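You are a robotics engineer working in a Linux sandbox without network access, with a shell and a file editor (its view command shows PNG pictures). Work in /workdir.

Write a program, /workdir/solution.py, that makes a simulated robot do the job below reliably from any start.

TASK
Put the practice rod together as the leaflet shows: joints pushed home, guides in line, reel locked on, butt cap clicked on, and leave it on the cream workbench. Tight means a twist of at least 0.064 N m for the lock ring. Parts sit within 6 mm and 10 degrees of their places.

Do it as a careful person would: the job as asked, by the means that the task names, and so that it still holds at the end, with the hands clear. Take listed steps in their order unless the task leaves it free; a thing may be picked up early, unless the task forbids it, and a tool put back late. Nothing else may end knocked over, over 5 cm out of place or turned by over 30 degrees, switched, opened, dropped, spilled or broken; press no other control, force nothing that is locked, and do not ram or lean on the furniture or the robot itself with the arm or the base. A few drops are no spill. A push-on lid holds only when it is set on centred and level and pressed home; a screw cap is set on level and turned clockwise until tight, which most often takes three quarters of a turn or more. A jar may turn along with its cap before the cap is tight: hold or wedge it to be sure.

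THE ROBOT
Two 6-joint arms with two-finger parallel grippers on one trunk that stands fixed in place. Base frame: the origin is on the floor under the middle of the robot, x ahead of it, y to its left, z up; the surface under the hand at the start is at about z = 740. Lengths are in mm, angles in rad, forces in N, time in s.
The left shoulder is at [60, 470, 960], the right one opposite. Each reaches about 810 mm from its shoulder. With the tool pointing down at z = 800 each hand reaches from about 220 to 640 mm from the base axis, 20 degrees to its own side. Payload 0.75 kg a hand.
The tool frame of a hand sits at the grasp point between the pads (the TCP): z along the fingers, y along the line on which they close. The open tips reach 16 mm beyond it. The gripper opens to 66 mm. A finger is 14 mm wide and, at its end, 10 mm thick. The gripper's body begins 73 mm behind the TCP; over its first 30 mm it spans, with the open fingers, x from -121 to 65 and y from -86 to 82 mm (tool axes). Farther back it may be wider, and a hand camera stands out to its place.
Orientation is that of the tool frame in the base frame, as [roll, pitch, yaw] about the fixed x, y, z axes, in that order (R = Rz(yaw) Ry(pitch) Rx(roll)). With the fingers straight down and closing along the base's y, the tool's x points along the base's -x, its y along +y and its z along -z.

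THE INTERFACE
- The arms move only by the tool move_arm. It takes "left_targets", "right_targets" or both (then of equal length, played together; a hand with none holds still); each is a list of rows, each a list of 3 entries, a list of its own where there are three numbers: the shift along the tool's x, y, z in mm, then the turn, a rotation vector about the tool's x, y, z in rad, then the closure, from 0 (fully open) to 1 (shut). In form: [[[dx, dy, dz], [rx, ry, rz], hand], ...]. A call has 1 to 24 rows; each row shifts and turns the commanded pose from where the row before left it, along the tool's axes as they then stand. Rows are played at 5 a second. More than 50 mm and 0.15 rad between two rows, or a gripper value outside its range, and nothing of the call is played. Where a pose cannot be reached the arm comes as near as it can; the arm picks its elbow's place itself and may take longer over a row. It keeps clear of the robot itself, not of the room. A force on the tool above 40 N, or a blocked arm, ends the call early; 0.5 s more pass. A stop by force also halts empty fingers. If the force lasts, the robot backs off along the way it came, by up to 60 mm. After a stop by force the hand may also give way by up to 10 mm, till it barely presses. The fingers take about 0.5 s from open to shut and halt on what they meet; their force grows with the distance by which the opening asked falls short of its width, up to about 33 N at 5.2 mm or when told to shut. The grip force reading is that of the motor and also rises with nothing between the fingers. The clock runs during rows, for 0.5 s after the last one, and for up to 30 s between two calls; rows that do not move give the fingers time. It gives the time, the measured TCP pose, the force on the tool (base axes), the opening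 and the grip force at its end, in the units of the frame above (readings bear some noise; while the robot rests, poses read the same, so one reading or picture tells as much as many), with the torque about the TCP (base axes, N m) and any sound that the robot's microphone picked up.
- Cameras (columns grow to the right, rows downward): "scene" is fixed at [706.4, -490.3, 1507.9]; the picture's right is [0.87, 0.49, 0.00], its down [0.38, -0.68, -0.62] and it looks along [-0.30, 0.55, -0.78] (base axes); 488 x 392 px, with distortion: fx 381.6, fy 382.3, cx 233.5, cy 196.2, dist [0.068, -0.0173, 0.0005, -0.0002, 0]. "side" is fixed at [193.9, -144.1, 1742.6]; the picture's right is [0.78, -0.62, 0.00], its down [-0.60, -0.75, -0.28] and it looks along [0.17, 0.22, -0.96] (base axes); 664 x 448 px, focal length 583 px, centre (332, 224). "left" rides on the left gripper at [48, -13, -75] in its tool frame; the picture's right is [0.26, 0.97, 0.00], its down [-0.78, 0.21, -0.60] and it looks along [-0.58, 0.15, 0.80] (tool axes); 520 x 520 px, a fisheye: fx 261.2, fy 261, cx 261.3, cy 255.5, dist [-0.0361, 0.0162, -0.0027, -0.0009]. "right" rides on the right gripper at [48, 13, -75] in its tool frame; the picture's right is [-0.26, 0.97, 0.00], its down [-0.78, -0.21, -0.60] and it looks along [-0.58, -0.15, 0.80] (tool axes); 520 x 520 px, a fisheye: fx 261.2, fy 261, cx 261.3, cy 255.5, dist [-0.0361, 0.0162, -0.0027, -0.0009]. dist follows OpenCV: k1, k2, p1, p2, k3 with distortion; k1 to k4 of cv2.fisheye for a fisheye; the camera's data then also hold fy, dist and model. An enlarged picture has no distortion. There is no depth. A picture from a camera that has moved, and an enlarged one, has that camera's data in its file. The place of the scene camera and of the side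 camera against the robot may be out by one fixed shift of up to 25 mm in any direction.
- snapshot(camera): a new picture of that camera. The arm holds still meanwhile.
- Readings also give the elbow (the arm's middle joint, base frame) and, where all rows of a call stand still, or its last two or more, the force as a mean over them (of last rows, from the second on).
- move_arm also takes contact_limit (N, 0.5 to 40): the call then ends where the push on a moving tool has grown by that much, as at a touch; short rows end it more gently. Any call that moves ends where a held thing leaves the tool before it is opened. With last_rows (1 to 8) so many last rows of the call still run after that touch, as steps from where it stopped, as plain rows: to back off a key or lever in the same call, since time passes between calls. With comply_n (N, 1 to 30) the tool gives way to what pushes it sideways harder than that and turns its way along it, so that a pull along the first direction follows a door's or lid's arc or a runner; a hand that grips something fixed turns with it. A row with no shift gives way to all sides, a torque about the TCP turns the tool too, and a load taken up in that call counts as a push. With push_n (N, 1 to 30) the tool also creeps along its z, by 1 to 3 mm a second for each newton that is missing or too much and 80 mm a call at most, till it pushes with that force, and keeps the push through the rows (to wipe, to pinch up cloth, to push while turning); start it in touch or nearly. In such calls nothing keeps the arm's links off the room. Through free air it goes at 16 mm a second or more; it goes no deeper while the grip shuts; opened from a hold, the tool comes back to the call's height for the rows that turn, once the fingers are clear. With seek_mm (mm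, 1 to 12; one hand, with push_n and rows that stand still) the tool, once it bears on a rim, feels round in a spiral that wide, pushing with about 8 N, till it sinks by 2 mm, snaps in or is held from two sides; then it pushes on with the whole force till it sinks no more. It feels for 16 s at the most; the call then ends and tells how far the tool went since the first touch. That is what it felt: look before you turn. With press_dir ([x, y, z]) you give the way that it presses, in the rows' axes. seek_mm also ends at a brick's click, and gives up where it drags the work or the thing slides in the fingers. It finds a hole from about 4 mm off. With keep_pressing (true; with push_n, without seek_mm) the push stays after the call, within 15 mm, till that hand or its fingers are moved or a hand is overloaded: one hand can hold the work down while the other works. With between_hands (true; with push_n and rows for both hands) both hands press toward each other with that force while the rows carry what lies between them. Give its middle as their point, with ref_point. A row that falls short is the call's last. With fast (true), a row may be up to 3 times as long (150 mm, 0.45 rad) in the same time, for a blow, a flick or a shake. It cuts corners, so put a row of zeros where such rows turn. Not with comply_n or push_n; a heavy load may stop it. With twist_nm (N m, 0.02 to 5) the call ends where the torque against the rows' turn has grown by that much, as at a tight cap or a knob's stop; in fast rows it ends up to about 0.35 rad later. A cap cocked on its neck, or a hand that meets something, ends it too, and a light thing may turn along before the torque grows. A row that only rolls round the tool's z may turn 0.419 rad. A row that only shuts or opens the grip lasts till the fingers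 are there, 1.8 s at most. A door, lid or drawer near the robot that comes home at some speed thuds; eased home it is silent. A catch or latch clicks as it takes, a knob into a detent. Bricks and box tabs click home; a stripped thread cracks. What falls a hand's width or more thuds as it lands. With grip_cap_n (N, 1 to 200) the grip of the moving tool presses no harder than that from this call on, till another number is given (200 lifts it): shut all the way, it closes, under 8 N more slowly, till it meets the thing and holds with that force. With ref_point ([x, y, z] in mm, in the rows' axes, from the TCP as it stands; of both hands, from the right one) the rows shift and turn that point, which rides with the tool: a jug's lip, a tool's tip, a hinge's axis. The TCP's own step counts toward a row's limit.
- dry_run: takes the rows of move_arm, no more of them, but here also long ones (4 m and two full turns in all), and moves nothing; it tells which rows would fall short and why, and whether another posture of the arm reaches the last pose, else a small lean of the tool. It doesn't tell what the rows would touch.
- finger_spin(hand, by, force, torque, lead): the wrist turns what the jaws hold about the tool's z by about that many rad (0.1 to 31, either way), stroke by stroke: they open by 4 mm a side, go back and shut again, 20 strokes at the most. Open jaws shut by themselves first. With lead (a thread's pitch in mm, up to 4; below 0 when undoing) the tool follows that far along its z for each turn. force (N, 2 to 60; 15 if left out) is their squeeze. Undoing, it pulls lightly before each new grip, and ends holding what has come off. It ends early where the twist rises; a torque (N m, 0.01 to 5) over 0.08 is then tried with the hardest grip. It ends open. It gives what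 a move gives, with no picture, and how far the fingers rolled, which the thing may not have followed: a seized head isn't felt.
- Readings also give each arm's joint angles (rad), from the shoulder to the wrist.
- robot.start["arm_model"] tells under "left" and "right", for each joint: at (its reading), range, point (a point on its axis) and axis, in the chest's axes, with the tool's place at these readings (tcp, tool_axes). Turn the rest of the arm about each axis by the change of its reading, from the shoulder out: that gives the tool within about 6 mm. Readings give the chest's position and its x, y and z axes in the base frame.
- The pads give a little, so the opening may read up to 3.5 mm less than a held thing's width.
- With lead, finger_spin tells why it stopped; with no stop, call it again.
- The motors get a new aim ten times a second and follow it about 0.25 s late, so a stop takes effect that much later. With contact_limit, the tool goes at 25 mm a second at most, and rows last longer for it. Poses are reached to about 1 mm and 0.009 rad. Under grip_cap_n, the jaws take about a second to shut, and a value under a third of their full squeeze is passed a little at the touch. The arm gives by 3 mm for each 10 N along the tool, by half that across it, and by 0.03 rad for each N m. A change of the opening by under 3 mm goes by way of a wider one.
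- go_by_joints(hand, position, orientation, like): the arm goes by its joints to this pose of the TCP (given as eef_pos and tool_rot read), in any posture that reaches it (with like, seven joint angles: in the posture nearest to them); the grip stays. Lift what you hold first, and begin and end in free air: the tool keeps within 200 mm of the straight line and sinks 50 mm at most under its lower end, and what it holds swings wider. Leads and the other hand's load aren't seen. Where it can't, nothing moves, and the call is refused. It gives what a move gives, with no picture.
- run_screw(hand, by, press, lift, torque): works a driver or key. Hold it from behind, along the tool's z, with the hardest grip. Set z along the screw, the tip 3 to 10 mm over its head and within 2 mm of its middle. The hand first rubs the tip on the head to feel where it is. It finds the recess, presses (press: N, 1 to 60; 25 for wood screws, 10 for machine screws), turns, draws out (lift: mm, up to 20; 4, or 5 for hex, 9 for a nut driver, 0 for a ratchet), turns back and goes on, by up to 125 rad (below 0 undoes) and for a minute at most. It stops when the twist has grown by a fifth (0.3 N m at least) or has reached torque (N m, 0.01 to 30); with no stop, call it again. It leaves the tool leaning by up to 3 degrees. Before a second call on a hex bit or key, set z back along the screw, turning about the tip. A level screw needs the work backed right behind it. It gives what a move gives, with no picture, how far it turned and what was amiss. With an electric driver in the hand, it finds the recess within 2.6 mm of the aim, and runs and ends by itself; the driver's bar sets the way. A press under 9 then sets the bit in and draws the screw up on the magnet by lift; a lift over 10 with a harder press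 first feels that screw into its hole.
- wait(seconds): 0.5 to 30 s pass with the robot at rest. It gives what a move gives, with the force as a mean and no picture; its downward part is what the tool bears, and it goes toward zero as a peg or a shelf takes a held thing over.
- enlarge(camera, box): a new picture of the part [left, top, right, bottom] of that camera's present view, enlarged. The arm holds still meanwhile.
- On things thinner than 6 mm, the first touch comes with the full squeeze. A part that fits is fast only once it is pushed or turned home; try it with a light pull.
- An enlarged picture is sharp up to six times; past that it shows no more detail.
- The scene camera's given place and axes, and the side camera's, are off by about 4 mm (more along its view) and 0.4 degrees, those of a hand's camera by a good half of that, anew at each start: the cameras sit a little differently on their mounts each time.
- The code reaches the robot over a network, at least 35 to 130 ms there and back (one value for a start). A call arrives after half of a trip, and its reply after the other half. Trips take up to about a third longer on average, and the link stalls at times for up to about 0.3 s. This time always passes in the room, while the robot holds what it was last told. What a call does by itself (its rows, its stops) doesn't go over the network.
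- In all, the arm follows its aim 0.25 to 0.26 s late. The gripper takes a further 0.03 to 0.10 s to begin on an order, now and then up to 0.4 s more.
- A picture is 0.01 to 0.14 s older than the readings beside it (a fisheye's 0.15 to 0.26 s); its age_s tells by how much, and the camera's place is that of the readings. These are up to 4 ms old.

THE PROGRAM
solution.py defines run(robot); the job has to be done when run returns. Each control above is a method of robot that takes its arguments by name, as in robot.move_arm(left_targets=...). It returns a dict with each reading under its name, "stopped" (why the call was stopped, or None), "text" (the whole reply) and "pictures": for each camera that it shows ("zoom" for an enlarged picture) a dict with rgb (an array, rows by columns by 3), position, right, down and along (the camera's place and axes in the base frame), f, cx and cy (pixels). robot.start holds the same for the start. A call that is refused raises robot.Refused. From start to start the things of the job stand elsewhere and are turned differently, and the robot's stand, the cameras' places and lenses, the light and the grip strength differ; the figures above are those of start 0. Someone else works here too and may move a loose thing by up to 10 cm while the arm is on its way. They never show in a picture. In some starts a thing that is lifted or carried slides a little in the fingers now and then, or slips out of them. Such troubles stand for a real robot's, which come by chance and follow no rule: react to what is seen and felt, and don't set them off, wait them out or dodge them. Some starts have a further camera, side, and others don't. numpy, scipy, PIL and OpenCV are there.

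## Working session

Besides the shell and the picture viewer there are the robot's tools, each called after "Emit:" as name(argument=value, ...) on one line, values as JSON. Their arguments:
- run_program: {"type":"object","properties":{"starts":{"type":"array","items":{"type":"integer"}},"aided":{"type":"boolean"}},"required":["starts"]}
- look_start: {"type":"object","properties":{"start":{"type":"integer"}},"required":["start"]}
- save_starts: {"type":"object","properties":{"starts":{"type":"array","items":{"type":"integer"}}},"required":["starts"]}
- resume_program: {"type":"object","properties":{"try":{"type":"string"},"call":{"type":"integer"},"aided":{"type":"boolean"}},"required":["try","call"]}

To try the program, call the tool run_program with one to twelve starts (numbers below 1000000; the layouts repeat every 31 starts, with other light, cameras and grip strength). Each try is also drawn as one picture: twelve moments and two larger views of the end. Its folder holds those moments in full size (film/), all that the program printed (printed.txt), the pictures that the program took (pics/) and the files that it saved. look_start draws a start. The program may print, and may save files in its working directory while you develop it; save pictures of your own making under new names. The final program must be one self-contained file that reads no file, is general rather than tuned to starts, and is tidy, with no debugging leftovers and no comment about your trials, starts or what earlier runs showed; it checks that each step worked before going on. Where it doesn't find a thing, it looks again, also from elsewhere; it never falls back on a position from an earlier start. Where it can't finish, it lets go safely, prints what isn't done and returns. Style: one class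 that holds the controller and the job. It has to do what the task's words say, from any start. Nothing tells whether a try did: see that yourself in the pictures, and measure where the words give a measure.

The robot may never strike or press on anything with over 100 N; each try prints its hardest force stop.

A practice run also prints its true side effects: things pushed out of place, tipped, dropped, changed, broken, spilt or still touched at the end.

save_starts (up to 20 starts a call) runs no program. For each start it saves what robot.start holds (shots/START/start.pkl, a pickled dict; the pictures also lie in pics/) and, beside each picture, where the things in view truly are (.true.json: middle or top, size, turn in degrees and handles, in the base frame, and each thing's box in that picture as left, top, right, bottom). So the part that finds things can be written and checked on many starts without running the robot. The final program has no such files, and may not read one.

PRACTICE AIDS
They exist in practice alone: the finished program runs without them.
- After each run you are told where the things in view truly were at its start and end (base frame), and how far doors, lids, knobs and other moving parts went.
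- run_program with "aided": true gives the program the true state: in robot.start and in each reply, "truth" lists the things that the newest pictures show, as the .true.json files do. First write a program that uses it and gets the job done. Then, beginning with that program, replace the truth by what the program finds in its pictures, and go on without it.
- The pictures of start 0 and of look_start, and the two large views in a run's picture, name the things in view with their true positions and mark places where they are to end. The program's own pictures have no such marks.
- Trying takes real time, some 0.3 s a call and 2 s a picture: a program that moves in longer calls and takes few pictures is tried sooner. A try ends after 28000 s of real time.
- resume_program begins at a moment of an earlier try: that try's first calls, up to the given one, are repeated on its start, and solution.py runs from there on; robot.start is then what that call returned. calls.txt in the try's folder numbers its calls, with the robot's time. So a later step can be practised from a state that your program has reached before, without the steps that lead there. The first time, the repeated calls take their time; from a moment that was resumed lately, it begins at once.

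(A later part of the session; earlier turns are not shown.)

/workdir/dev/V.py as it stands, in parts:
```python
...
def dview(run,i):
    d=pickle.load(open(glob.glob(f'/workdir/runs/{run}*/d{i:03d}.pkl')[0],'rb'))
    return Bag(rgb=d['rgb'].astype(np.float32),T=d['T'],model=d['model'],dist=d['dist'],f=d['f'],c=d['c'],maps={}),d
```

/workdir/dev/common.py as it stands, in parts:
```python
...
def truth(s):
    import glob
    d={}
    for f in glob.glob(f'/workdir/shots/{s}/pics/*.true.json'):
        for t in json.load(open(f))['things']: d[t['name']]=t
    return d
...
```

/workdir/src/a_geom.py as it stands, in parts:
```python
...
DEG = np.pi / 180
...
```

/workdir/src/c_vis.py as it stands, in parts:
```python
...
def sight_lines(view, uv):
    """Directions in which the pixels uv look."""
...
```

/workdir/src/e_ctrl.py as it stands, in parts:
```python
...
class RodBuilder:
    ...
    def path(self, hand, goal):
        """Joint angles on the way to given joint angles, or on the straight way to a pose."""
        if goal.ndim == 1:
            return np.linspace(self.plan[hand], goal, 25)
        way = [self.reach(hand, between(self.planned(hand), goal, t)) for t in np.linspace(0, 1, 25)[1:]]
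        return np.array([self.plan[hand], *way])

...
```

```bash
cd /workdir; cat src/f_job.py
```

```text
    # ------------------------------------------------------------ holding

    def carried(self, hand):
        return self.tool(hand) @ self.held[hand].H

    def shape(self, name, neighbours=1):
        """A part together with its neighbours in the rod, and with what is fitted to it."""
        if name not in self.rod:
            return SHAPES[name]
        k = self.rod.index(name)
        parts = {other: shift(PITCH * (i - k), 0, 0) for i, other in enumerate(self.rod) if abs(i - k) <= neighbours}
        return [solid for other, T in {**parts, **self.fitted}.items() for solid in placed(SHAPES[other], T)]

    def see(self, hand, name, T, spread, frame, enough=0.65):
        """Looks at a part that is expected at T, and gives its pose. The doubt widens till it is met well."""
        view, shape, best = self.look(hand), self.shape(name), None
        for wider in (1, 2.2, 4):
            found = fit(view, shape, T, frame, np.multiply(spread, wider), self.screens())
            log('see', hand, name, found.edges, found.colour, int(found.count), gap(frame, found.T @ inv(T) @ frame) * S6,
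                view=view, shape=shape, T=found.T)
            found.merit = (found.edges + 0.2 * found.colour) * (found.count > 15) - 0.01 * wider
            best = found if best is None or found.merit > best.merit else best
            if best.merit > 0.75:
                break
        if best.merit < enough:
            raise Setback(f'the {name} part is not where it was')
        return best.T

    def grip_frame(self, hand):
        """The axes about which a held part can slide and swing between the pads."""
        T = self.tool(hand)
        x = (self.carried(hand) if self.held[hand].name in ORDER else T)[:3, 0]
        return pose(axes_xz(x, T[:3, 2]), at(T, PAD))

    def play_in_grip(self, hand):
        """By how much a held part usually shifts and turns along the axes of the grip."""
        return np.array((1, 0.4, 1.5, 0.1, 2, 0.5) if self.held[hand].name in ORDER else (1, 0.4, 1, 0.7, 1.5, 0.7))

    def check_hold(self, hand):
        """Sees how a part lies in the fingers now."""
        part = self.held[hand]
        if self.width[hand] < 0.8:
            raise Setback(f'the {part.name} part is not in the {hand} hand')
        T = self.see(hand, part.name, self.carried(hand), (2, 1, 2, 2, 2, 1), self.grip_frame(hand), 0.5)
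        part.H = inv(self.tool(hand)) @ T
        log('   held at', at(inv(part.H), PAD), 'dir', part.H[:3, 0], 'g', grip_roll(part.H) / DEG, 'w', self.width[hand])

    def pick(self, hand, name):
        """Lifts a part off the bench, by the first of its grips that the hand can reach."""
        T = self.place[name]
        grip = best_grip(hand, name, T)
        if grip is None:
            raise Setback(f'the {hand} hand cannot reach the {name} part')
        opening, hover = {'butt': (42, 22), 'reel': (66, 34), 'ring': (44, 22), 'cap': (44, 22)}.get(name, (28, 22))
        core = at(inv(T) @ grip(T), PAD) * X if name in ORDER else CORE[name]
        turns = np.array({'reel': (1, 12, 1), 'ring': (0.01, 1, 1), 'cap': (0.01, 1, 1)}.get(name, (4, 1.5, 1.5)))
        self.closure[hand] = 0.0
        self.travel(hand, self.reach(hand, shift(0, 0, 72) @ grip(T), 1))
        T = self.see(hand, name, T, (5, 5, 5, *turns), T @ shift(core))
        self.closure[hand] = 1 - opening / 66
        self.move({hand: shift(0, 0, hover) @ grip(T)}, step=10)
        for attempt in range(3):
            T = self.place[name] = self.see(hand, name, T, (2, 2, 2, *turns / 2.5), T @ shift(core))
            off = (grip(T) - self.tool(hand))[:3, 3]
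            log('   off', off)
            if abs(off[:2] @ self.tool(hand)[:2, 1]) < (1 if name == 'reel' else 3):
                break
            self.move({hand: shift(0.8 * off * [1, 1, 0]) @ self.planned(hand)}, step=4)
        self.move({hand: shift(0, 0, off[2]) @ self.planned(hand) if name == 'reel' else grip(T)}, step=6)
        H = inv(self.tool(hand)) @ T
        log('   before closing', at(H, core))
        self.grip(hand, 0, 4)
        self.held[hand] = Bag(name=name, H=shift(0, -at(H, core)[1], 0) @ H)
        self.move({hand: shift(0, 0, 25) @ self.planned(hand)}, step=8, rest=0)
        self.move({hand: shift(0, 0, 65) @ self.planned(hand)})
        self.check_hold(hand)

    def hand_over(self, giver, name, s, roll, play=8, side=1):
        """The other hand takes the upright rod by a part, at s, with its camera toward the butt (side 1) or the tip."""
        taker, part = OTHER[giver], self.held[giver]
        tilt, opening = 15 if side > 0 else 5, 50 if name == 'butt' else 40
        onward = shift(PITCH * (ORDER.index(name) - ORDER.index(part.name)), 0, 0)

        def grip_at(T, u):
            return grasp(T, s, T[:3, :3] @ turn(0, (roll + play * u) * DEG) @ Z, side, tilt * DEG)

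        def scene(u):
            G, H = grip_at(np.eye(4), u), inv(part.H @ onward)
            close = apart(*[at4(T, hand_balls(h, 20))[8:] for h, T in ((giver, H), (taker, G))])
            return {giver: [H, H @ shift(0, 0, -60), H], taker: [G @ shift(0, 0, -45), G]}, u * u + (max(0, 15 - close) / 3) ** 2

        W, u = self.stage(scene, (s + at(inv(part.H @ onward), PAD)[0]) / 2, -Z,
                          {giver: np.sign(self.plan[giver][4]), taker: -side})
        self.travel(giver, W @ inv(part.H @ onward))
        self.check_hold(giver)
        self.closure[taker] = 1 - opening / 66
        T = self.carried(giver) @ onward
        self.travel(taker, self.reach(taker, grip_at(T, u) @ shift(0, 0, -45), -side), False)
        T = self.see(taker, name, T, (4, 4, 4, 3, 2, 2), T @ shift(s, 0, 0))
        self.move({taker: grip_at(T, u) @ shift(0, 0, -16)}, step=8)
        T = self.see(taker, name, T, (2, 2, 2, 2, 1, 1), T @ shift(s, 0, 0))
        self.move({taker: grip_at(T, u)}, step=5)
        H = inv(self.tool(taker)) @ T
        log('   before closing', at(inv(H), PAD), 'g', grip_roll(H) / DEG)
        self.grip(taker, 0, 4)
        if self.width[taker] < 0.8:
            raise Setback(f'the {taker} hand missed the rod')
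        self.held[taker] = Bag(name=name, H=shift(0, -at(H, s * X)[1], 0) @ H)
        self.relax(giver, taker)
        self.let_go(giver)
        self.check_hold(taker)

    def let_go(self, hand, back=60):
        self.grip(hand, min(66, self.width[hand] + 26))
        self.held[hand] = None
        self.move({hand: self.planned(hand) @ shift(0, 0, -back)}, step=12)

    # ------------------------------------------------------------ joining

    def relate(self, holder, points, doubt, eyes=HANDS):
        """Sees two held parts together, and learns by what skew the worker's pose differs from its reading."""
        worker = OTHER[holder]
        skew = {holder: np.eye(4), worker: self.skew}
        shape = {h: self.shape(self.held[h].name, 0) for h in HANDS}
        place = {h: skew[h] @ self.carried(h) for h in HANDS}
        frame = {h: skew[h] @ self.grip_frame(h) for h in HANDS}
        points = np.vstack([at(place[holder], points[0]), at(place[worker], points[1])])
        views = {h: self.look(h, at(inv(skew[h]), points)) for h in eyes}
        for h in eyes:
            views[h].T = skew[h] @ views[h].T
        hands = [(skew[h] @ self.tool(h), fingers(self.width[h])) for h in HANDS]
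        screens = {h: hands + [(place[OTHER[h]], shape[OTHER[h]])] for h in HANDS}
        slide = {h: nudger(frame[h], np.multiply(self.play_in_grip(h), h in eyes)) for h in HANDS}

        def sighting(eye, h):
            def poses(z):
                z = np.pad(z, ((0, 0), (0, 18 - z.shape[1])))
                M = slide[h](z[:, 6:12] if h == holder else z[:, 12:]) @ T[h]
                return M if h == eye else arm(z[:, :6]) @ M if h == worker else np.linalg.inv(arm(z[:, :6])) @ M

            return views[eye], shape[h], poses, screens[h]

        for wider in (1, 3):
            T = {**place, **{h: fit(views[h], shape[h], place[h], frame[h], 0.7 * wider * self.play_in_grip(h), screens[h], 1.2).T
                             for h in eyes}}
            arm = nudger(shift(points.mean(0)), np.array([1, 1, 1, 0.4, 0.4, 0.4]) * doubt * wider)
            own, other = [sighting(h, h) for h in eyes], [sighting(h, OTHER[h]) for h in eyes]
            z, found = polish(own + other, np.r_[hunt(other, 1.2), np.zeros(12)], 1.2)
            log('relate', np.array([f.edges for f in found]), [int(f.count) for f in found])
            for i, h in enumerate(eyes): log(view=views[h], shape=shape[h], T=found[i].T, more=[(shape[OTHER[h]], found[i + len(eyes)].T)])
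            met = [f.edges * (f.count > 8) for f in found]
            if min(met) > 0.4 and np.mean(met) > 0.62:
                for h, f in zip(eyes, found):
                    self.held[h].H = inv(skew[h] @ self.tool(h)) @ f.T
                self.skew = arm(z[None, :6])[0] @ self.skew
                return views
        raise Setback('the two parts are not seen together')

    def relation(self, holder):
        """The pose of the worker's part in the frame of the holder's."""
        return inv(self.carried(holder)) @ self.skew @ self.carried(OTHER[holder])

    def sight_joint(self, holder, doubt=1):
        """Sees how spigot and ferrule stand to each other, with the roll taken from the dots."""
        worker = OTHER[holder]
        view = self.relate(holder, ([168 * X], [34 * X]), doubt)[holder]
        for h, s, T, slide in ((holder, 173.4, self.carried(holder), 2), (worker, 29.8, self.skew @ self.carried(worker), 6)):
            dot = find_dot(view, self.held[h].name, T, s, slide)
            if dot is not None:
                self.held[h].H = self.held[h].H @ pose(turn(0, dot[1]))
                if h == worker and T[:3, 0] @ (T[:3, 3] - at(self.carried(holder), 190 * X)) < 0:
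                    self.skew = shift(dot[0] * T[:3, 0]) @ self.skew
        M = self.relation(holder)
        log('   joint', M[:3, 3] - LENGTH * X, rotvec(M[:3, :3]) / DEG)
        return M

    def aimed(self, holder, goal, share=1.0):
        """The worker's pose that takes its part, by a share of the way, to `goal` in the frame of the holder's part."""
        A, M = inv(self.skew) @ self.carried(holder), self.relation(holder)
        return A @ between(M, goal, share) @ inv(M) @ inv(A) @ self.planned(OTHER[holder])

    def onward(self, holder, d):
        """The worker's planned pose, shifted by d in the axes of the holder's part."""
        return shift((inv(self.skew) @ self.carried(holder))[:3, :3] @ d) @ self.planned(OTHER[holder])

    def line_up(self, holder, goal, run_up, sight, doubt, tip=0):
        """Brings the worker's part to `goal`, till `sight()` finds it there within `doubt` (mm and degrees).

        Friction makes a joint's place depend on its way there, so each joint always comes from the side
        from which it comes on the stroke that follows: from `run_up`.
        """
        worker, sides = OTHER[holder], None
        for attempt in range(10):
            G = self.aimed(holder, goal, 0.75 if attempt else 1)
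            q = self.reach(worker, G)
            back = self.reach(worker, self.onward(holder, run_up) @ inv(self.planned(worker)) @ G) - q
            sides = np.sign(back) if sides is None else sides
            self.move({worker: q + sides * np.maximum(abs(back), 0.012)}, step=8, rest=0)
            self.move({worker: q}, step=5)
            error = gap(goal @ shift(tip, 0, 0), sight() @ shift(tip, 0, 0)) * [1, 1, 1, 1 / DEG, 1 / DEG, 1 / DEG]
            if norm(error / doubt) < 1 + 0.08 * attempt:
                return
        raise Setback(f'the {self.held[worker].name} part does not come into line')

    def approach(self, holder, W, waiting, near):
        """Takes the holder's part to W, and the worker's by way of a waiting pose to `near`, both in that part's frame."""
        worker = OTHER[holder]
        self.travel(holder, W @ inv(self.held[holder].H))
        self.check_hold(holder)
        self.travel(worker, self.carried(holder) @ waiting, False)
        self.check_hold(worker)
        self.skew = np.eye(4)
        self.move({worker: self.carried(holder) @ near @ inv(self.held[worker].H)}, step=8)

    def join(self, holder):
        """Pushes the spigot of the worker's part home in the ferrule of the holder's, dots in line."""
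        worker = OTHER[holder]
        a, b = self.held[holder], self.held[worker]
        poses = {holder: [inv(a.H), inv(a.H) @ shift(0, 0, -70), shift(6, 0, 0) @ inv(a.H)],
                 worker: [shift(LENGTH + 45, 0, 0) @ inv(b.H), shift(PITCH - 12, 0, 0) @ inv(b.H)]}
        W, _ = self.stage(lambda u: (poses, u * u), LENGTH, -Z, {worker: 1, holder: -1}, worker if b.name == 'butt' else None)
        self.approach(holder, W, poses[worker][0], shift(LENGTH + 11, 0, 0))
        self.sight_joint(holder, 4)

        def in_line(s):
            return pose(turn(0, -0.6 * self.twist), s * X)

        for attempt in range(4):
            self.line_up(holder, in_line(LENGTH + 4.5), 13 * X, lambda: self.sight_joint(holder), (4, 1.3, 1.3, 4, 3, 3))
            before = self.plan[worker]
            self.move({worker: self.onward(holder, (LENGTH - 7 - self.relation(holder)[0, 3]) * X)}, step=3)
            M = self.sight_joint(holder)
            if norm(M[1:3, 3]) < 1.5 and M[0, 3] < LENGTH - 2.5:
                break
            log('MISSED')
            self.move({worker: before}, step=5)
            self.sight_joint(holder, 1.5)
        else:
            raise Setback(f'the {b.name} spigot does not find its ferrule')
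        for depth in (14, 15.5, 17, 17.5):
            self.move({worker: self.aimed(holder, in_line(LENGTH - depth), 0.9)}, step=3)
            if abs(gap(self.sight_joint(holder), in_line(0))[3]) < 2.2 * DEG:
                break
        for extra in (7, 11, 15):
            home = self.onward(holder, (PITCH - extra - self.relation(holder)[0, 3]) * X)
            self.move({worker: home, holder: shift(0.4 * extra * self.carried(holder)[:3, 0]) @ self.planned(holder)}, step=4)
            state(self, 'pushed')
            self.relax(holder, worker)
            M = self.sight_joint(holder, 1.5)
            if M[0, 3] < PITCH + 1.2:
                self.rod.append(b.name)
                self.twist += rotvec(M[:3, :3])[0]
                self.let_go(holder)
                return
        raise Setback(f'the {b.name} spigot does not go home')
```

```bash
cd /workdir; cat src/g_fit.py; for f in dbg.py e15.py e18.py e22.py e23.py mk.sh V.py; do echo "#### $f"; cat dev/$f; done
```

```text
    # ------------------------------------------------------ reel, ring, cap

    def heard_click(self):
        return any(word in self.reply['text'].partition('heard')[2] for word in ('snap', 'click'))

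    def sight_reel(self, doubt=1):
        self.relate('left', ([150 * X, 250 * X + 80 * Z], [-TOE * X, TOE * X]), doubt)
        M = self.relation('left')
        log('   reel', gap(SEATED, M) * S6, 'toe', at(M, -TOE * X) - at(SEATED, -TOE * X))
        return M

    def fit_reel(self):
        """Lays the reel's foot on the seat of the upright rod, and slides its toe under the hood till it clicks."""
        butt, reel = self.held['left'], self.held['right']
        poses = {'left': [inv(butt.H)],
                 'right': [shift(20, 0, 35) @ SEATED @ inv(reel.H), shift(-15, 0, -5) @ SEATED @ inv(reel.H),
                           SEATED @ inv(reel.H) @ shift(0, 0, -70)]}
        W, _ = self.stage(lambda u: (poses, u * u), 190, -Z, {'right': 1, 'left': -1})
        self.approach('left', W, poses['right'][0], shift(16, 0, 12) @ SEATED)
        self.sight_reel(4)
        for aside in (0, 1.2, -1.2, 0, 2.2, -2.2):
            self.line_up('left', shift(9, aside, 1) @ SEATED, 13 * X + 3 * Z, self.sight_reel, (4, 0.8, 1.5, 2.5, 1.5, 3), -TOE)
            before, clicked = self.plan['right'], False
            self.move({'right': self.onward('left', (SEATED[0, 3] - self.relation('left')[0, 3]) * X - 3 * Z)}, step=3)
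            for push in range(8):
                clicked |= self.heard_click()
                short = self.sight_reel(1.3)[0, 3] - SEATED[0, 3]
                if clicked or push > 1 and short > 5:
                    break
                self.move({'right': self.onward('left', -5 * X - Z * (push < 1))}, step=3)
            if clicked or short < 1.2:
                self.relax(*HANDS)
                if abs(self.sight_reel(1.5)[0, 3] - SEATED[0, 3]) < 1.8:
                    self.fitted['reel'] = SEATED
                    self.let_go('right', 55)
                    return
            log('REEL BLOCKED')
            self.move({'right': before}, step=5)
            self.sight_reel(1.5)
        raise Setback('the reel does not click under the hood')

    def sight_end(self, doubt=1):
        self.relate('left', ([235 * X, BUTT * X], AROUND), doubt, ['right'])
        M = self.relation('left')
        log('   end', M[:3, 3], 'dir', M[1:3, 0] / DEG)
        return M

    def coaxial(self, s):
        """The right hand's ring or cap on the rod's axis, its mouth at s, rolled as it is."""
        return pose(axes_xz(X, self.relation('left')[:3, 2]), s * X)

    def thread_on(self):
        """Leads the ring or the cap over the end of the butt."""
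        butt, part = self.held['left'], self.held['right']

        def scene(u):
            grips = ((325, part.H), (245, part.H), (240, GRIP if part.name == 'ring' else part.H))
            return {'left': [inv(butt.H)], 'right': [pose(turn(0, 2 * u), s * X) @ inv(H) for s, H in grips]}, 0

        W, u = self.stage(scene, 230, unit([0, -1, -0.3]), {'right': 1, 'left': -1})
        self.approach('left', W, scene(u)[0]['right'][0], pose(turn(0, 2 * u), 300 * X))
        self.sight_end(4)
        for attempt in range(4):
            self.line_up('left', self.coaxial(BUTT + 6), 13 * X, self.sight_end, (4, 1.2, 1.2, 90, 2.5, 2.5))
            before = self.plan['right']
            self.move({'right': self.onward('left', (BUTT - 10 - self.relation('left')[0, 3]) * X)}, step=3)
            M = self.sight_end()
            if M[0, 3] < BUTT - 3.5 and norm(M[1:3, 3]) < 3:
                return
            log('END MISSED')
            self.move({'right': before}, step=5)
            self.sight_end(1.5)
        raise Setback(f'the {part.name} does not go over the end of the butt')

    def roll(self, hand, by, step, **options):
        """Rolls a hand about its own axis. Tells whether that was stopped."""
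        count = int(np.ceil(abs(by) / step))
        row = [[0, 0, 0], [0, 0, by / count], self.closure[hand]]
        self.note(self.robot.move_arm(**{hand + '_targets': [row] * count}, **options))
        self.aim[hand], self.plan[hand] = (q + by * np.eye(6)[5] for q in (self.aim[hand], self.plan[hand]))
        log('   roll', by, self.joints[hand][5], bool(self.reply['stopped']), 'Mz %.3f' % (self.reply[hand + '_moment'] @ self.tool(hand)[:3, 2]))
        return bool(self.reply['stopped'])

    def sight_ring(self):
        """Sees how far the ring has run down the thread, and where the rod stands from the right hand."""
        T, ring = inv(self.skew) @ self.carried('left'), self.fitted['ring']
        frame, screens = T @ ring, self.screens()
        view = self.look('right', at(frame, np.vstack([AROUND, 35 * X, -20 * X])))
        for wider in (1, 2.5):
            seen = fit(view, self.shape('butt', 0), T, frame, np.array([2.5, 2.5, 2.5, 3, 1.5, 1.5]) * wider, screens, 1.2)
            if seen.edges > 0.62:
                break
        else:
            raise Setback('the ring is not seen on the rod')
        moved, slid = nudger(seen.T @ ring, (1, 1, 1, 1, 0.5, 0.5)), nudger(np.eye(4), (1.5, 0, 0, 0, 0, 0))
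        rest = SHAPES['butt'] + placed(SHAPES['reel'], SEATED)
        z, found = polish([(view, rest, lambda z: moved(z[:, :6]) @ seen.T, screens + [(seen.T @ ring, SHAPES['ring'])]),
                           (view, SHAPES['ring'], lambda z: moved(z[:, :6]) @ seen.T @ ring @ slid(z[:, [6] * 6]), screens + [(seen.T, rest)])],
                          np.zeros(7), 1.2)
        self.skew = self.carried('left') @ inv(found[0].T)
        self.fitted['ring'] = shift(np.clip(ring[0, 3] + 1.5 * z[6], LOCKED - 0.5, THREAD + 1), 0, 0)
        log('   ring', ring[0, 3], ring[0, 3] + 1.5 * z[6], seen.edges, found[0].edges, found[1].edges, view=view, shape=rest, T=found[0].T, more=[(SHAPES['ring'], found[1].T)])
        return found[1].T

    def regrip_ring(self):
        """Rolls the open fingers back, and takes the ring anew with the wrist in line with it."""
        for back in (False, True, False, False):
            if back:
                self.roll('right', -2.5 - self.plan['right'][5], 0.4)
            tool = self.tool('right')
            ring = self.sight_ring() if back or self.plan['right'][5] < -2.4 else inv(self.skew) @ self.carried('left') @ self.fitted['ring']
            goal = pose(axes_xz(ring[:3, 0], -tool[:3, 0]), ring[:3, 3]) @ inv(GRIP)
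            off = gap(tool, goal)
            log('   off', off * S6)
            if norm(off[:3]) > 2 or norm(off[3:]) > 4 * DEG:
                self.move({'right': between(tool, goal, 0.85) @ inv(tool) @ self.planned('right')}, step=4, swing=0.05)
            if self.plan['right'][5] < -2.3 and norm(off[:3]) < 4 and norm(off[3:]) < 6 * DEG:
                break
        self.grip('right', 0, 4)

    def turn_ring(self, by, step):
        """Turns the ring on. Tells whether the twist grew, or the rod began to turn along."""
        before, start = self.joints['right'][5], grip_roll(self.held['left'].H)
        stiff = self.roll('right', by, step, twist_nm=0.1)
        self.fitted['ring'] = shift(max(LOCKED, self.fitted['ring'][0, 3] - LEAD * (self.joints['right'][5] - before)), 0, 0)
        self.check_hold('left')
        return stiff or abs(wrap(grip_roll(self.held['left'].H) - start)) > 0.3 * min(by, 1)

    def release_ring(self):
        self.grip('right', 44, 4)
        if abs(self.aim['right'] - self.joints['right'])[5] > 0.04:
            self.aim['right'][5], self.plan['right'][5] = self.joints['right'][5], self.angles('right')[5]

    def fit_ring(self):
        """Screws the ring over the heel of the reel's foot, till the wrist twice feels it tight."""
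        if 'ring' not in self.fitted:
            self.thread_on()
            for s in (258, THREAD - 2, THREAD - 5):
                self.move({'right': self.aimed('left', self.coaxial(s), 0.9)}, step=4)
                if self.sight_end()[0, 3] < THREAD + 1.2:
                    break
            self.move({'right': self.aimed('left', shift(-3, 0, 0) @ self.relation('left') @ pose(turn(0, -0.5)))}, step=4)
            self.held['right'], self.fitted['ring'] = None, shift(THREAD, 0, 0)
            self.release_ring()
        stiff = False
        for stroke in range(14):
            self.regrip_ring()
            again, left = stiff, (self.fitted['ring'][0, 3] - LOCKED) / LEAD
            if again and left < 6:
                stiff = self.turn_ring(0.6, 0.025)
            else:
                stiff = self.turn_ring(4.8, 0.2) if left > 8.5 else any(self.turn_ring(0.9, 0.1) for _ in range(6))
            self.release_ring()
            if again and stiff and left < 6:
                self.fitted['ring'] = shift(LOCKED, 0, 0)
                return self.let_go('right', 60)
        raise Setback('the lock ring does not get tight')

    def fit_cap(self):
        """Presses the cap on till it clicks."""
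        self.thread_on()
        for push in range(9):
            self.move({'right': self.onward('left', -4 * X), 'left': shift(2 * self.carried('left')[:3, 0]) @ self.planned('left')}, step=3)
            if self.heard_click():
                break
        clicked = self.heard_click()
        self.relax(*HANDS)
        if not clicked or self.sight_end(2)[0, 3] > CAPPED + 3:
            raise Setback('the cap does not click on')
        self.fitted['cap'] = shift(CAPPED, 0, 0)
        self.let_go('right', 50)

    def lay_down(self, T):
        """The right hand lays the rod on the bench, its butt section at T."""
        self.check_hold('right')
        self.make_way('left', at4(T @ inv(self.held['right'].H), self.load('right')))
        above = shift(0, 0, 95) @ T @ spin(-0.04 * Z, 100 * X)
        self.travel('right', self.reach('right', above @ inv(self.held['right'].H), 1))
        for up in (35, 0):
            self.check_hold('right')
            self.move({'right': shift(0, 0, up - 3) @ T @ inv(self.held['right'].H)}, step=6, swing=0.02)
        state(self, 'down', ['right'])
        self.check_hold('right')
        T = self.carried('right')
        self.grip('right', 50, 4)
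        self.held['right'] = None
        self.move({'right': shift(0, 0, 70) @ self.planned('right')}, step=10)
        return self.see('right', 'butt', T, (4, 4, 4, 8, 1, 1), T @ shift(140, 0, 0))
#### dbg.py


import pickle, os
np.set_printoptions(precision=2,suppress=True,linewidth=200)
S6=np.array([1,1,1,1/DEG,1/DEG,1/DEG]); _N=[0]; ME=[None]
def _draw(view,shape,T,screens=(),step=2.,im=None,col=(255,0,255)):
    if im is None: im=view.rgb.astype(np.uint8).copy()
    e,k=marks(view,shape,T,screens,step)
    for u in project(view,at(T,e[:,:3])): cv2.circle(im,tuple(int(round(x*16)) for x in u),12,col,-1,cv2.LINE_AA,4)
    return im
def dump(n,o): pickle.dump(o,open(n+'.pkl','wb'))
def log(*a,view=None,shape=None,T=None,more=(),quiet=False):
    t=''
    if view is not None:
        im=view.rgb.astype(np.uint8).copy()
        for sh,TT in ([(shape,T)] if shape is not None else [])+list(more): im=_draw(view,sh,TT,ME[0].screens() if ME[0] else (),im=im)
        _N[0]+=1; t='[%d]'%_N[0]; cv2.imwrite('d%03d.jpg'%_N[0],im[...,::-1],[1,92])
        pickle.dump(dict(rgb=view.rgb.astype(np.uint8),T=view.T,model=view.model,dist=view.dist,f=view.f,c=view.c,fitT=T,more=[m[1] for m in more],tag=a[:3],
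                         tools={h:ME[0].tool(h) for h in HANDS},width=dict(ME[0].width)),open('d%03d.pkl'%_N[0],'wb'))
    if not a: return
    with open('log.txt','a') as f: print('%6.1f'%ME[0].reply['clock'],t,*[('%.2f'%x if isinstance(x,(float,np.floating)) else x) for x in a],file=f)
SLOT={'yellow':(-68,1,'R'),'blue':(-34,1,'D'),'red':(0,1,'L'),'white':(34,-1,'L'),'green':(68,-1,'R')}
def slot(n):
    v,d,g=SLOT[n]; x=X*d; left=np.cross(Z,-x); z={'L':left,'R':-left,'D':-Z}[g]
    return pose(axes_xz(x,z),[-100*d,v,0])
def restT(t): return pose(rot(Z*np.radians(t['yaw'])),[*t['centre'][:2],764])
def TR(r): return {t['name']:t for t in r['truth']}
def state(b,tag,hs=HANDS):
    r=b.reply
    for h in hs: log(tag,h,'p',b.tool(h)[:3,3],'lag',(b.aim[h]-b.joints[h])*1e3,'F',r[h+'_force'],'w',r[h+'_width'],r[h+'_grasp_force'],r['stopped'] or '',r.get('sound',''))
def overview(b,cam='side',P=(380,0,900),half=110):
    v=make_view(b.lens[cam]); u=project(v,np.array(P,float)); H,W=v.rgb.shape[:2]; hh=half*H/W
    u=np.clip(u,[half,hh],[W-half,H-hh])
    p=b.robot.enlarge(camera=cam,box=[float(x) for x in(u[0]-half,u[1]-hh,u[0]+half,u[1]+hh)])['pictures']['zoom']; log('overview',view=make_view(p))
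import base64, zlib
class Count:
    def __init__(s,r,n=0): s.r=r; s.n=n; s.start=r.start; s.Refused=r.Refused
    def __getattr__(s,k):
        f=getattr(s.r,k)
        def g(**kw):
            s.n+=1; o=f(**kw)
            with open('texts.txt','a') as t: print(s.n,k,{a:b for a,b in kw.items() if 'targets' not in a},'\n'.join(l for l in o['text'].split('\n') if not l.startswith(('left_','right_','chest','truth')))[:400].replace('\n',' | '),file=t)
            return o
        return g
def ckpt(b,name,**extra):
    d={k:v for k,v in b.__dict__.items() if k not in('robot','reply','lens')}
    d['reply0']={k:v for k,v in b.reply.items() if k not in('pictures','truth')}
    d['lens']={c:{**p,'rgb':np.zeros_like(p['rgb'])} for c,p in b.lens.items()}
    open(f'ck_{name}_{b.robot.n}.b64','w').write(base64.b64encode(zlib.compress(pickle.dumps((d,extra,b.robot.n)))).decode()); log('CKPT',name,b.robot.n)
def begin(robot):
    if CK:
        d,extra,n=pickle.loads(zlib.decompress(base64.b64decode(CK)))
        b=RodBuilder.__new__(RodBuilder); b.__dict__.update(d); b.__dict__.setdefault('fitted',{}); b.robot=Count(robot,n); b.reply=b.__dict__.get('reply0',{'clock':0}); ('left_width' in robot.start) and b.note(robot.start); ME[0]=b; b.__dict__.setdefault('plan',{h:b.angles(h) for h in HANDS}); return b,Bag(**extra)
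    b=RodBuilder(Count(robot)); ME[0]=b; return b,None
_W={}
def watch(b):
    r=b.reply
    for h in HANDS:
        if b.held[h] and b.closure[h]==1:
            w,f=r[h+'_width'],r[h+'_grasp_force']
            if f<14: log('TROUBLE',h,b.held[h].name,'w',w,'f',f)
    if 'heard' in r['text']: log('SOUND',r.get('heard'),[l for l in r['text'].split('\n') if 'heard' in l])
def truthlog(b,*names):
    t=TR(b.robot.snapshot(camera='scene')) 
    for n,v in t.items():
        if any(k in n for k in names): log('TRUTH',n,v.get('centre'),v.get('yaw'),v.get('size'))

def run(robot):
    import traceback
    try: main(robot)
    except Exception as e:
        log('CRASH',traceback.format_exc()); print('CRASH',repr(e)[:100])
        if 'Fake' in type(robot).__name__: raise
#### e15.py
def buttT(t):
    a=np.radians(t['yaw']); x=heading(a)
    if x[1]>0: x=-x
    z=np.cross(Z,-x)
    return pose(axes_xz(x,z),np.array([*t['centre'][:2],766])-138.5*x-0.5*z)
def calibrate(b,robot):
    t=TR(robot.start); w=t['cream workbench']; yc=w.get('top',w.get('centre'))[1]; b.room=Bag(back=t['cork-gripped butt section']['centre'][0]+40,left=yc+700,right=yc-700)
    b.move({h:b.reach(h,PARK[h]) for h in HANDS},step=30)
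    for h in HANDS: log(h,b.find_mount(h),b.mount[h][:3,3])
    ALL=sum([placed(section(n),slot(n)) for n in SLOT],[])
    R0=b.find_offsets(ALL,restT(t['section rest']))
    b.place={n:R0@slot(n) for n in SLOT}; b.place['butt']=buttT(t['cork-gripped butt section']); b.t0=t
    ckpt(b,'cal')
def joints(b):
    ROLL={'red':206,'yellow':156,'green':134,'blue':206}
    for i,n in enumerate(SECTIONS):
        if i<len(b.rod)-(b.held['right'] is None): continue
        b.pick('left',n)
        if i: b.join('right')
        if n=='white': break
        b.hand_over('left',n,155,ROLL[n]); ckpt(b,'over_'+n)
    ckpt(b,'white')
    b.hand_over('left','blue',60,-10,25)
    b.hand_over('right','white',155,190); ckpt(b,'over_white')
    b.pick('right','butt')
    b.join('left'); ckpt(b,'butt')
#### e18.py
def lying(t):
    r=t['small fly reel']; pv=[v for k,v in t.items() if 'spool' in k][0]['pivot']; d=np.subtract(r['centre'][:2],pv[:2]); z=-heading(np.arctan2(d[1],d[0]))
    return pose(np.column_stack([np.cross(Z,z),Z,z]),np.array([*pv[:2],757])-HUB[2]*z)
def places(b):
    t=b.t0; b.place['reel']=lying(t)
    for n,k in (('ring','lock ring'),('cap','butt cap')): b.place[n]=pose(axes_xz(Z,X),[*t[k]['centre'][:2],740])
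def fittings(b):
    for n,f in (('reel',b.fit_reel),('ring',b.fit_ring),('cap',b.fit_cap)):
        if n in b.fitted: continue
        if not b.held['right']: b.pick('right',n); ckpt(b,n+'up')
        f(); ckpt(b,n+'on')
def main(robot):
    b,k=begin(robot)
    if not k: calibrate(b,robot)
    places(b)
    if not b.held['left']:
        b.rod=['butt']
        b.pick('right','butt')
        b.hand_over('right','butt',135,-45,15); ckpt(b,'cork')
    fittings(b)
#### e22.py
def lane(b):
    t=b.t0; w=t['cream workbench']; c=w.get('top',w.get('centre')); e=c[0]-340
    p=np.array([e+110,c[1]-400,756.]); tip=np.array([e+15,p[1]+980,744.])
    R=axes_xz(unit(p-tip),-X); return pose(R,p-100*R[:,0])
def near(b):
    for i,n in enumerate(('reel','ring','cap')):
        if best_grip('right',n,b.place[n]) is None: raise Setback('far '+n)
def main(robot):
    b,k=begin(robot)
    if not k: calibrate(b,robot)
    places(b)
    if 'butt' not in b.rod: joints(b)
    if not b.held['left'] and not b.fitted:
        b.hand_over('right','butt',max(135,at(inv(b.held['right'].H),PAD)[0]+40),-45,15); ckpt(b,'cork')
    fittings(b)
    if b.held['left']: b.hand_over('left','butt',at(inv(b.held['left'].H),PAD)[0]-55,90,4,-1); ckpt(b,'last')
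    b.lay_down(lane(b))
    b.travel('right',b.reach('right',PARK['right'],1))
#### e23.py
def main(robot):
    b,k=begin(robot)
    for h,p,yaw,pitch in (('left',(400,350,1150),0,-10),('left',(350,500,1150),50,0),('left',(330,330,1250),0,45),('right',(400,-250,1150),0,-10),('right',(330,-250,1250),30,50)):
        R=turn(2,yaw*DEG)@turn(1,-(90+pitch)*DEG)@DOWN
        b.travel(h,b.reach(h,pose(R,p),-1)); log(h,view=b.look(h))
#### mk.sh
#!/bin/bash
cd /workdir; cat src/[a-m]_*.py dev/dbg.py > solution.py
if [ -n "$2" ]; then echo "CK='$(cat $2)'" >> solution.py; else echo "CK=None" >> solution.py; fi
cat $(for f in ${1//,/ }; do echo dev/$f; done) >> solution.py; python3 -c "import ast;ast.parse(open('/workdir/solution.py').read())"
#### V.py
import sys,pickle,glob,json,time
from PIL import Image
for f in ('a_geom','b_parts','c_vis','d_arm'): exec(open(f'/workdir/src/{f}.py').read())
np.set_printoptions(precision=2,suppress=True,linewidth=200)
from common import load,truth,sheet,pic,CAM
def draw(view,shape,T,screens=(),step=2.,sc=1,im=None,col=(255,0,255),gam=1):
    if im is None: im=cv2.resize((255*(view.rgb/255)**gam).astype(np.uint8),None,fx=sc,fy=sc,interpolation=cv2.INTER_CUBIC)
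    e,k=marks(view,shape,T,screens,step)
    for u in project(view,at(T,e[:,:3])): cv2.circle(im,tuple(int(round(x*16)) for x in (u+.5)*sc-.5),14,col,-1,cv2.LINE_AA,4)
    return im
def crop(im,view,shape,T,sc=1,m=20):
    e,k=marks(view,shape,T,(),2.); u=project(view,at(T,e[:,:3]))*sc
    a=np.maximum(u.min(0)-m,0).astype(int); b=(u.max(0)+m).astype(int); return im[a[1]:b[1],a[0]:b[0]]
def lab(im,t): im=np.ascontiguousarray(im); cv2.putText(im,t,(4,14),0,.5,(0,0,0),3); cv2.putText(im,t,(4,14),0,.5,(0,255,255),1); return im
import lib0
MOUNT={'left':pose(CAM['left'][:3,:3],[48,-13,-75.3]),'right':pose(CAM['right'][:3,:3],[48,13,-75.3])}
def calib(pics,h,w=66.):
    r=fit([make_view(p,MOUNT[h]) for p in pics],finger_outline(w),np.eye(4),shift(MOUNT[h][:3,3]),(2.5,1.8,2.8,.2,.2,.2))
    return inv(r.T)@MOUNT[h],r
# rest frame -> section pose
SLOT={'yellow':(-68,1,'R'),'blue':(-34,1,'D'),'red':(0,1,'L'),'white':(34,-1,'L'),'green':(68,-1,'R')}
def slot(n):
    v,d,g=SLOT[n]; x=X*d; left=np.cross(Z,-x); z={'L':left,'R':-left,'D':-Z}[g]
    return pose(axes_xz(x,z),[-100*d,v,0])
def moved(shape,T):
    out=[]
    for s in shape:
        if s.kind=='lathe': out.append(lathe(s.parts,s.rims,T@s.T))
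        elif s.kind=='wire': out.append(wire(at(T,s.points),s.gauge))
    return out
def restT(t): return pose(rot(Z*np.radians(t['yaw'])),[*t['centre'][:2],764])
def log(*a,**k): print(*a)
def dview(run,i):
    d=pickle.load(open(glob.glob(f'/workdir/runs/{run}*/d{i:03d}.pkl')[0],'rb'))
    return Bag(rgb=d['rgb'].astype(np.float32),T=d['T'],model=d['model'],dist=d['dist'],f=d['f'],c=d['c'],maps={}),d
```

```bash
cd /workdir; cat dev/d.py; ls runs/033*; cat dev/common.py; python3 dev/d.py 033_start3 3 1 1 2 3 4 5
```

```text
import sys,glob,cv2,numpy as np
from common import sheet
runs=sorted(glob.glob('/workdir/runs/*')); r=runs[int(sys.argv[1])] if sys.argv[1][0]=='-' else glob.glob('/workdir/runs/'+sys.argv[1]+'*')[0]
cols=int(sys.argv[2]); sc=float(sys.argv[3]); idx=[]; ims=[]
for a in sys.argv[4:]:
    if '-' in a: x,y=a.split('-'); idx+=range(int(x),int(y)+1)
    else: idx.append(int(a))
for i in idx:
    im=cv2.imread(f"{r}/d{i:03d}.jpg") if glob.glob(f"{r}/d{i:03d}.jpg") else None
    if im is None: continue
    im=cv2.resize(im[...,::-1],None,fx=sc,fy=sc,interpolation=cv2.INTER_AREA if sc<1 else cv2.INTER_CUBIC); cv2.putText(im,str(i),(5,20),0,.7,(0,255,255),2); ims.append(im)
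sheet(ims,cols,'/workdir/v/s1.png')
runs/033_start3:
calls.txt
d001.jpg
d001.pkl
d002.jpg
d002.pkl
d003.jpg
d003.pkl
d004.jpg
d004.pkl
d005.jpg
d005.pkl
film
film.png
log.txt
pics
printed.txt
solution.py
texts.txt

runs/033_start8:
calls.txt
d001.jpg
d001.pkl
d002.jpg
d002.pkl
d003.jpg
d003.pkl
d004.jpg
d004.pkl
d005.jpg
d005.pkl
film
film.png
log.txt
pics
printed.txt
solution.py
texts.txt
import pickle, json, numpy as np, cv2
from PIL import Image
def load(s): return pickle.load(open(f'/workdir/shots/{s}/start.pkl','rb'))
def truth(s):
    import glob
    d={}
    for f in glob.glob(f'/workdir/shots/{s}/pics/*.true.json'):
        for t in json.load(open(f))['things']: d[t['name']]=t
    return d
def sheet(imgs,cols,path,size=None):
    if size is None: size=(max(i.shape[1] for i in imgs),max(i.shape[0] for i in imgs))
    rows=(len(imgs)+cols-1)//cols
    o=np.zeros((rows*size[1],cols*size[0],3),np.uint8)
    for k,i in enumerate(imgs):
        i=i[:size[1],:size[0]]
        o[k//cols*size[1]:k//cols*size[1]+i.shape[0],k%cols*size[0]:k%cols*size[0]+i.shape[1]]=i
    Image.fromarray(o).save(path)
import glob
from lib0 import *
def pic(run,i):
    f=glob.glob(f'/workdir/runs/{run}*/pics/{i:03d}_*.png')[0]
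    p=json.load(open(f[:-4]+'.json')); p['rgb']=np.array(Image.open(f).convert('RGB')); return p
def ortho(ps,c,u,v,ur,vr,s):
    U,V=np.meshgrid(np.arange(ur[0],ur[1],1/s),np.arange(vr[1],vr[0],-1/s))
    P=c+U[...,None]*u+V[...,None]*v; out=np.zeros(U.shape+(3,),np.uint8); best=np.zeros(U.shape)
    for p in ps:
        q=proj(p,P.reshape(-1,3)).reshape(U.shape+(2,)).astype(np.float32); H,W=p['rgb'].shape[:2]
        m=np.minimum(np.minimum(q[...,0],W-q[...,0]),np.minimum(q[...,1],H-q[...,1]))
        im=cv2.remap(p['rgb'],q[...,0],q[...,1],cv2.INTER_CUBIC); k=m>best; out[k]=im[k]; best[k]=m[k]
    return out
def ticks(im,ur,vr,s,d=10):
    im=im.copy()
    for a in range(int(np.ceil(ur[0]/d))*d,int(ur[1]),d):
        x=int(round((a-ur[0])*s)); cv2.line(im,(x,0),(x,8),(255,0,255),1); cv2.putText(im,str(a),(x-10,20),0,.4,(255,0,255),1)
    for a in range(int(np.ceil(vr[0]/d))*d,int(vr[1]),d):
        y=int(round((vr[1]-a)*s)); cv2.line(im,(0,y),(8,y),(255,0,255),1); cv2.putText(im,str(a),(10,y+4),0,.4,(255,0,255),1)
    return im
CAM={'left':pose(rv([-0.5441,-0.4184,1.2642]),[47.6,-12.7,-74.0]),'right':pose(rv([-0.4489,-0.582,1.7593]),[47.8,12.3,-76.6])}
def rays(p,uv):
    uv=np.atleast_2d(uv).astype(float); x=(uv-[p['cx'],p['cy']])/[p['f'],p.get('fy',p['f'])]
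    if p.get('model')=='fisheye':
        d=np.linalg.norm(x,axis=1); t=d.copy(); k=p['dist']
        for i in range(8): t=d/(1+k[0]*t**2+k[1]*t**4+k[2]*t**6+k[3]*t**8)
        return np.column_stack([x/d[:,None]*np.sin(t)[:,None],np.cos(t)])
    return np.column_stack([x,np.ones(len(x))])
```

View /workdir/v/s1.png

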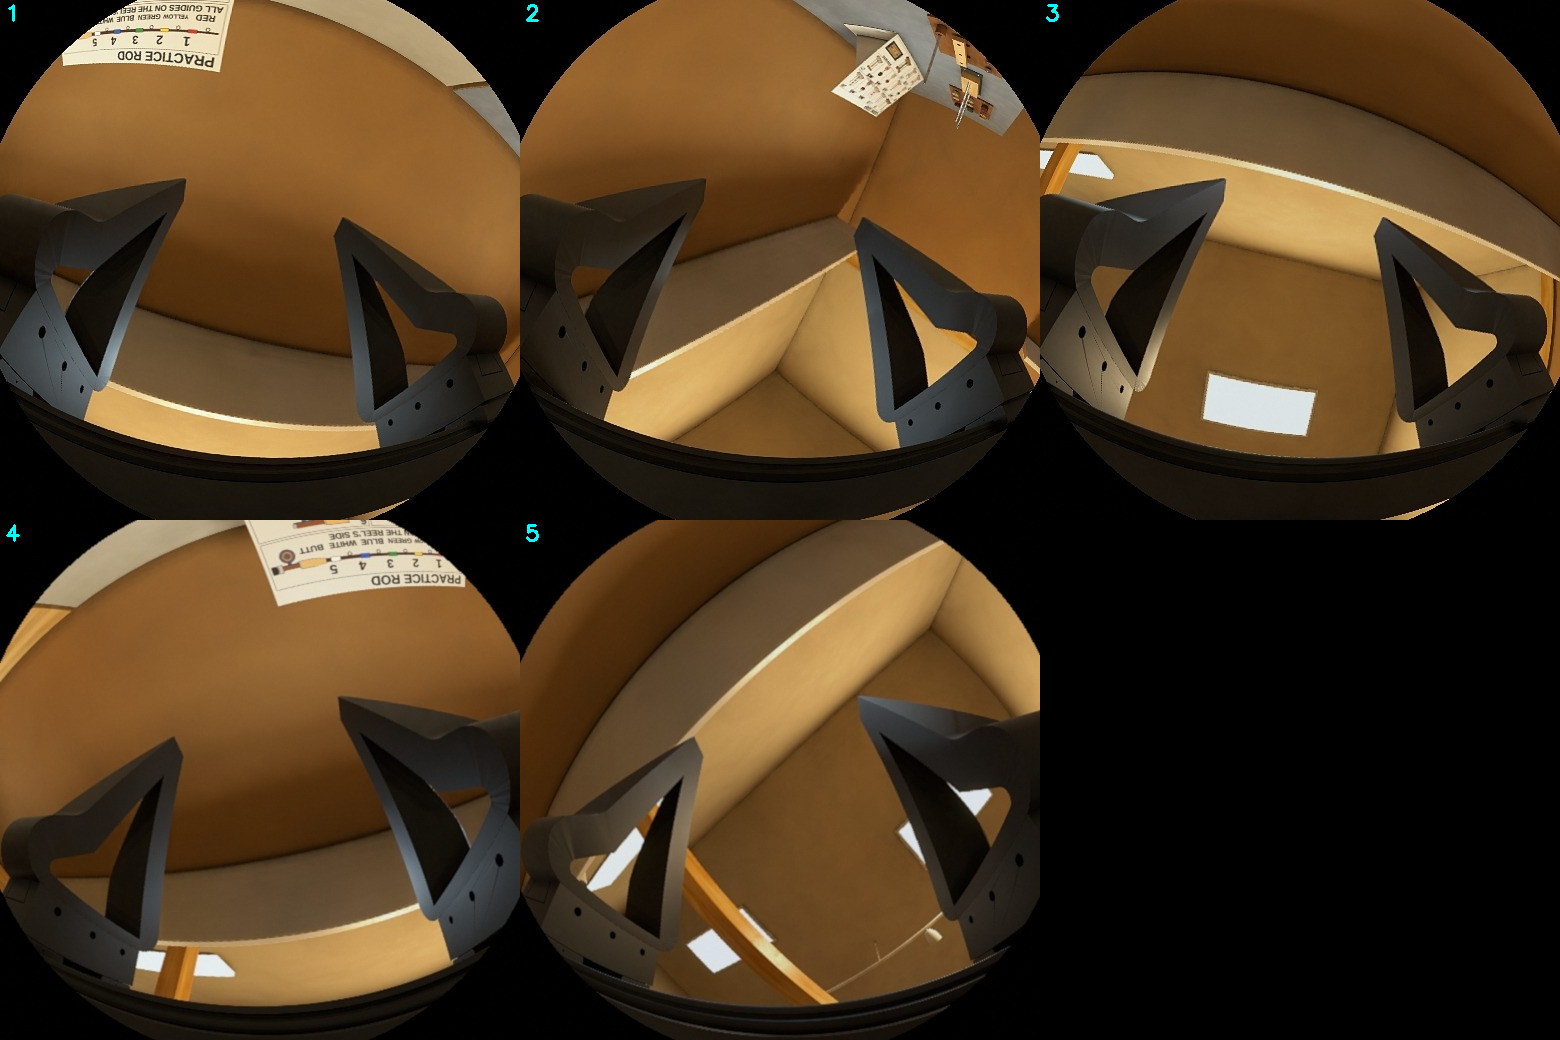

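```bash
cd /workdir/dev; cat > t27.py <<'E'
from V import *
t=truth(3); print(t['cream workbench'])
F={1:[(110,385),(250,422),(375,428)],3:[(5,140),(260,172),(510,275)],4:[(165,424),(300,415),(415,385)],5:[(180,215),(280,115),(420,23)]}
B={1:[(60,280),(200,332),(340,358)],3:[(50,77),(260,92),(460,188)],4:[(60,358),(300,335),(400,308)],5:[(35,285),(180,95),(310,5)]}
for nm,D in (('front',F),('back',B)):
    A=[];b=[]
    for i,uv in D.items():
        v,_=dview('033_start3',i); d=sight_lines(v,uv); e=v.T[:3,3]
        a=np.arctan2(d[:,2],d[:,0]); print(nm,i,e,a/DEG)
        m=a.mean(); n=np.array([-np.sin(m),np.cos(m)]); A.append(n); b.append(n@e[[0,2]])
    print(nm,np.linalg.lstsq(np.array(A),np.array(b),rcond=None)[0])
print([ (k,v.get('centre',v.get('top')),v.get('size')) for k,v in t.items()])
E
python3 t27.py; python3 - <<'E'
import sys; sys.path.insert(0,'/workdir/dev')
from common import truth
names={}
for s in range(31):
    for k in truth(s): names[k]=names.get(k,0)+1
print(names)
E
```

```text
{'name': 'cream workbench', 'top': [575.0, 30.0, 740.0], 'size': [1420.0, 680.0], 'yaw': -90.0}
front 1 [ 316.8   337.89 1114.1 ] [60.94 62.87 65.23]
front 3 [ 311.21  315.58 1157.85] [60.7  61.67 66.68]
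front 4 [ 316.2  -234.99 1112.6 ] [63.1  61.78 61.18]
front 5 [ 314.19 -243.81 1160.1 ] [62.6  60.66 59.69]
front [ 423.53 1343.5 ]
back 1 [ 316.8   337.89 1114.1 ] [41.19 44.45 46.28]
back 3 [ 311.21  315.58 1157.85] [43.19 44.24 47.72]
back 4 [ 316.2  -234.99 1112.6 ] [46.02 44.04 43.25]
back 5 [ 314.19 -243.81 1160.1 ] [43.91 42.96 41.41]
back [ 472.86 1289.36]
[('cream workbench', [575.0, 30.0, 740.0], [1420.0, 680.0]), ('red-banded rod section', [509.0, 208.0, 764.0], [8.0, 12.0, 204.0]), ('yellow-banded rod section', [449.0, 196.0, 764.0], [8.0, 15.0, 200.0]), ('green-banded rod section', [575.0, 216.0, 765.0], [10.0, 17.0, 200.0]), ('blue-banded rod section', [479.0, 201.0, 758.0], [13.0, 23.0, 200.0]), ('white-banded rod section', [554.0, 213.0, 766.0], [15.0, 25.0, 200.0]), ('cork-gripped butt section', [576.0, -197.0, 766.0], [25.0, 25.0, 277.0]), ('small fly reel', [407.0, 23.0, 758.0], [24.0, 74.0, 63.0]), ('lock ring', [469.0, -116.0, 748.0], [28.0, 28.0, 16.0]), ('butt cap', [473.0, -227.0, 750.0], [26.0, 26.0, 20.0]), ('blue small fly reel spool', [402.0, 19.0, 775.0], None), ('section rest', [512.0, 206.0, 754.0], [210.0, 184.0, 28.0]), ('grip rest', [575.0, -187.0, 752.0], [140.0, 52.0, 24.0]), ('leaflet', [755.0, 12.0, 873.0], [420.0, 193.0, 265.0])]
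{'cream workbench': 31, 'red-banded rod section': 31, 'yellow-banded rod section': 31, 'green-banded rod section': 31, 'blue-banded rod section': 31, 'white-banded rod section': 31, 'cork-gripped butt section': 31, 'small fly reel': 31, 'lock ring': 31, 'butt cap': 31, 'section rest': 31, 'blue small fly reel spool': 31, 'blue small fly reel drag knob': 4, 'grip rest': 27, 'leaflet': 15}
```

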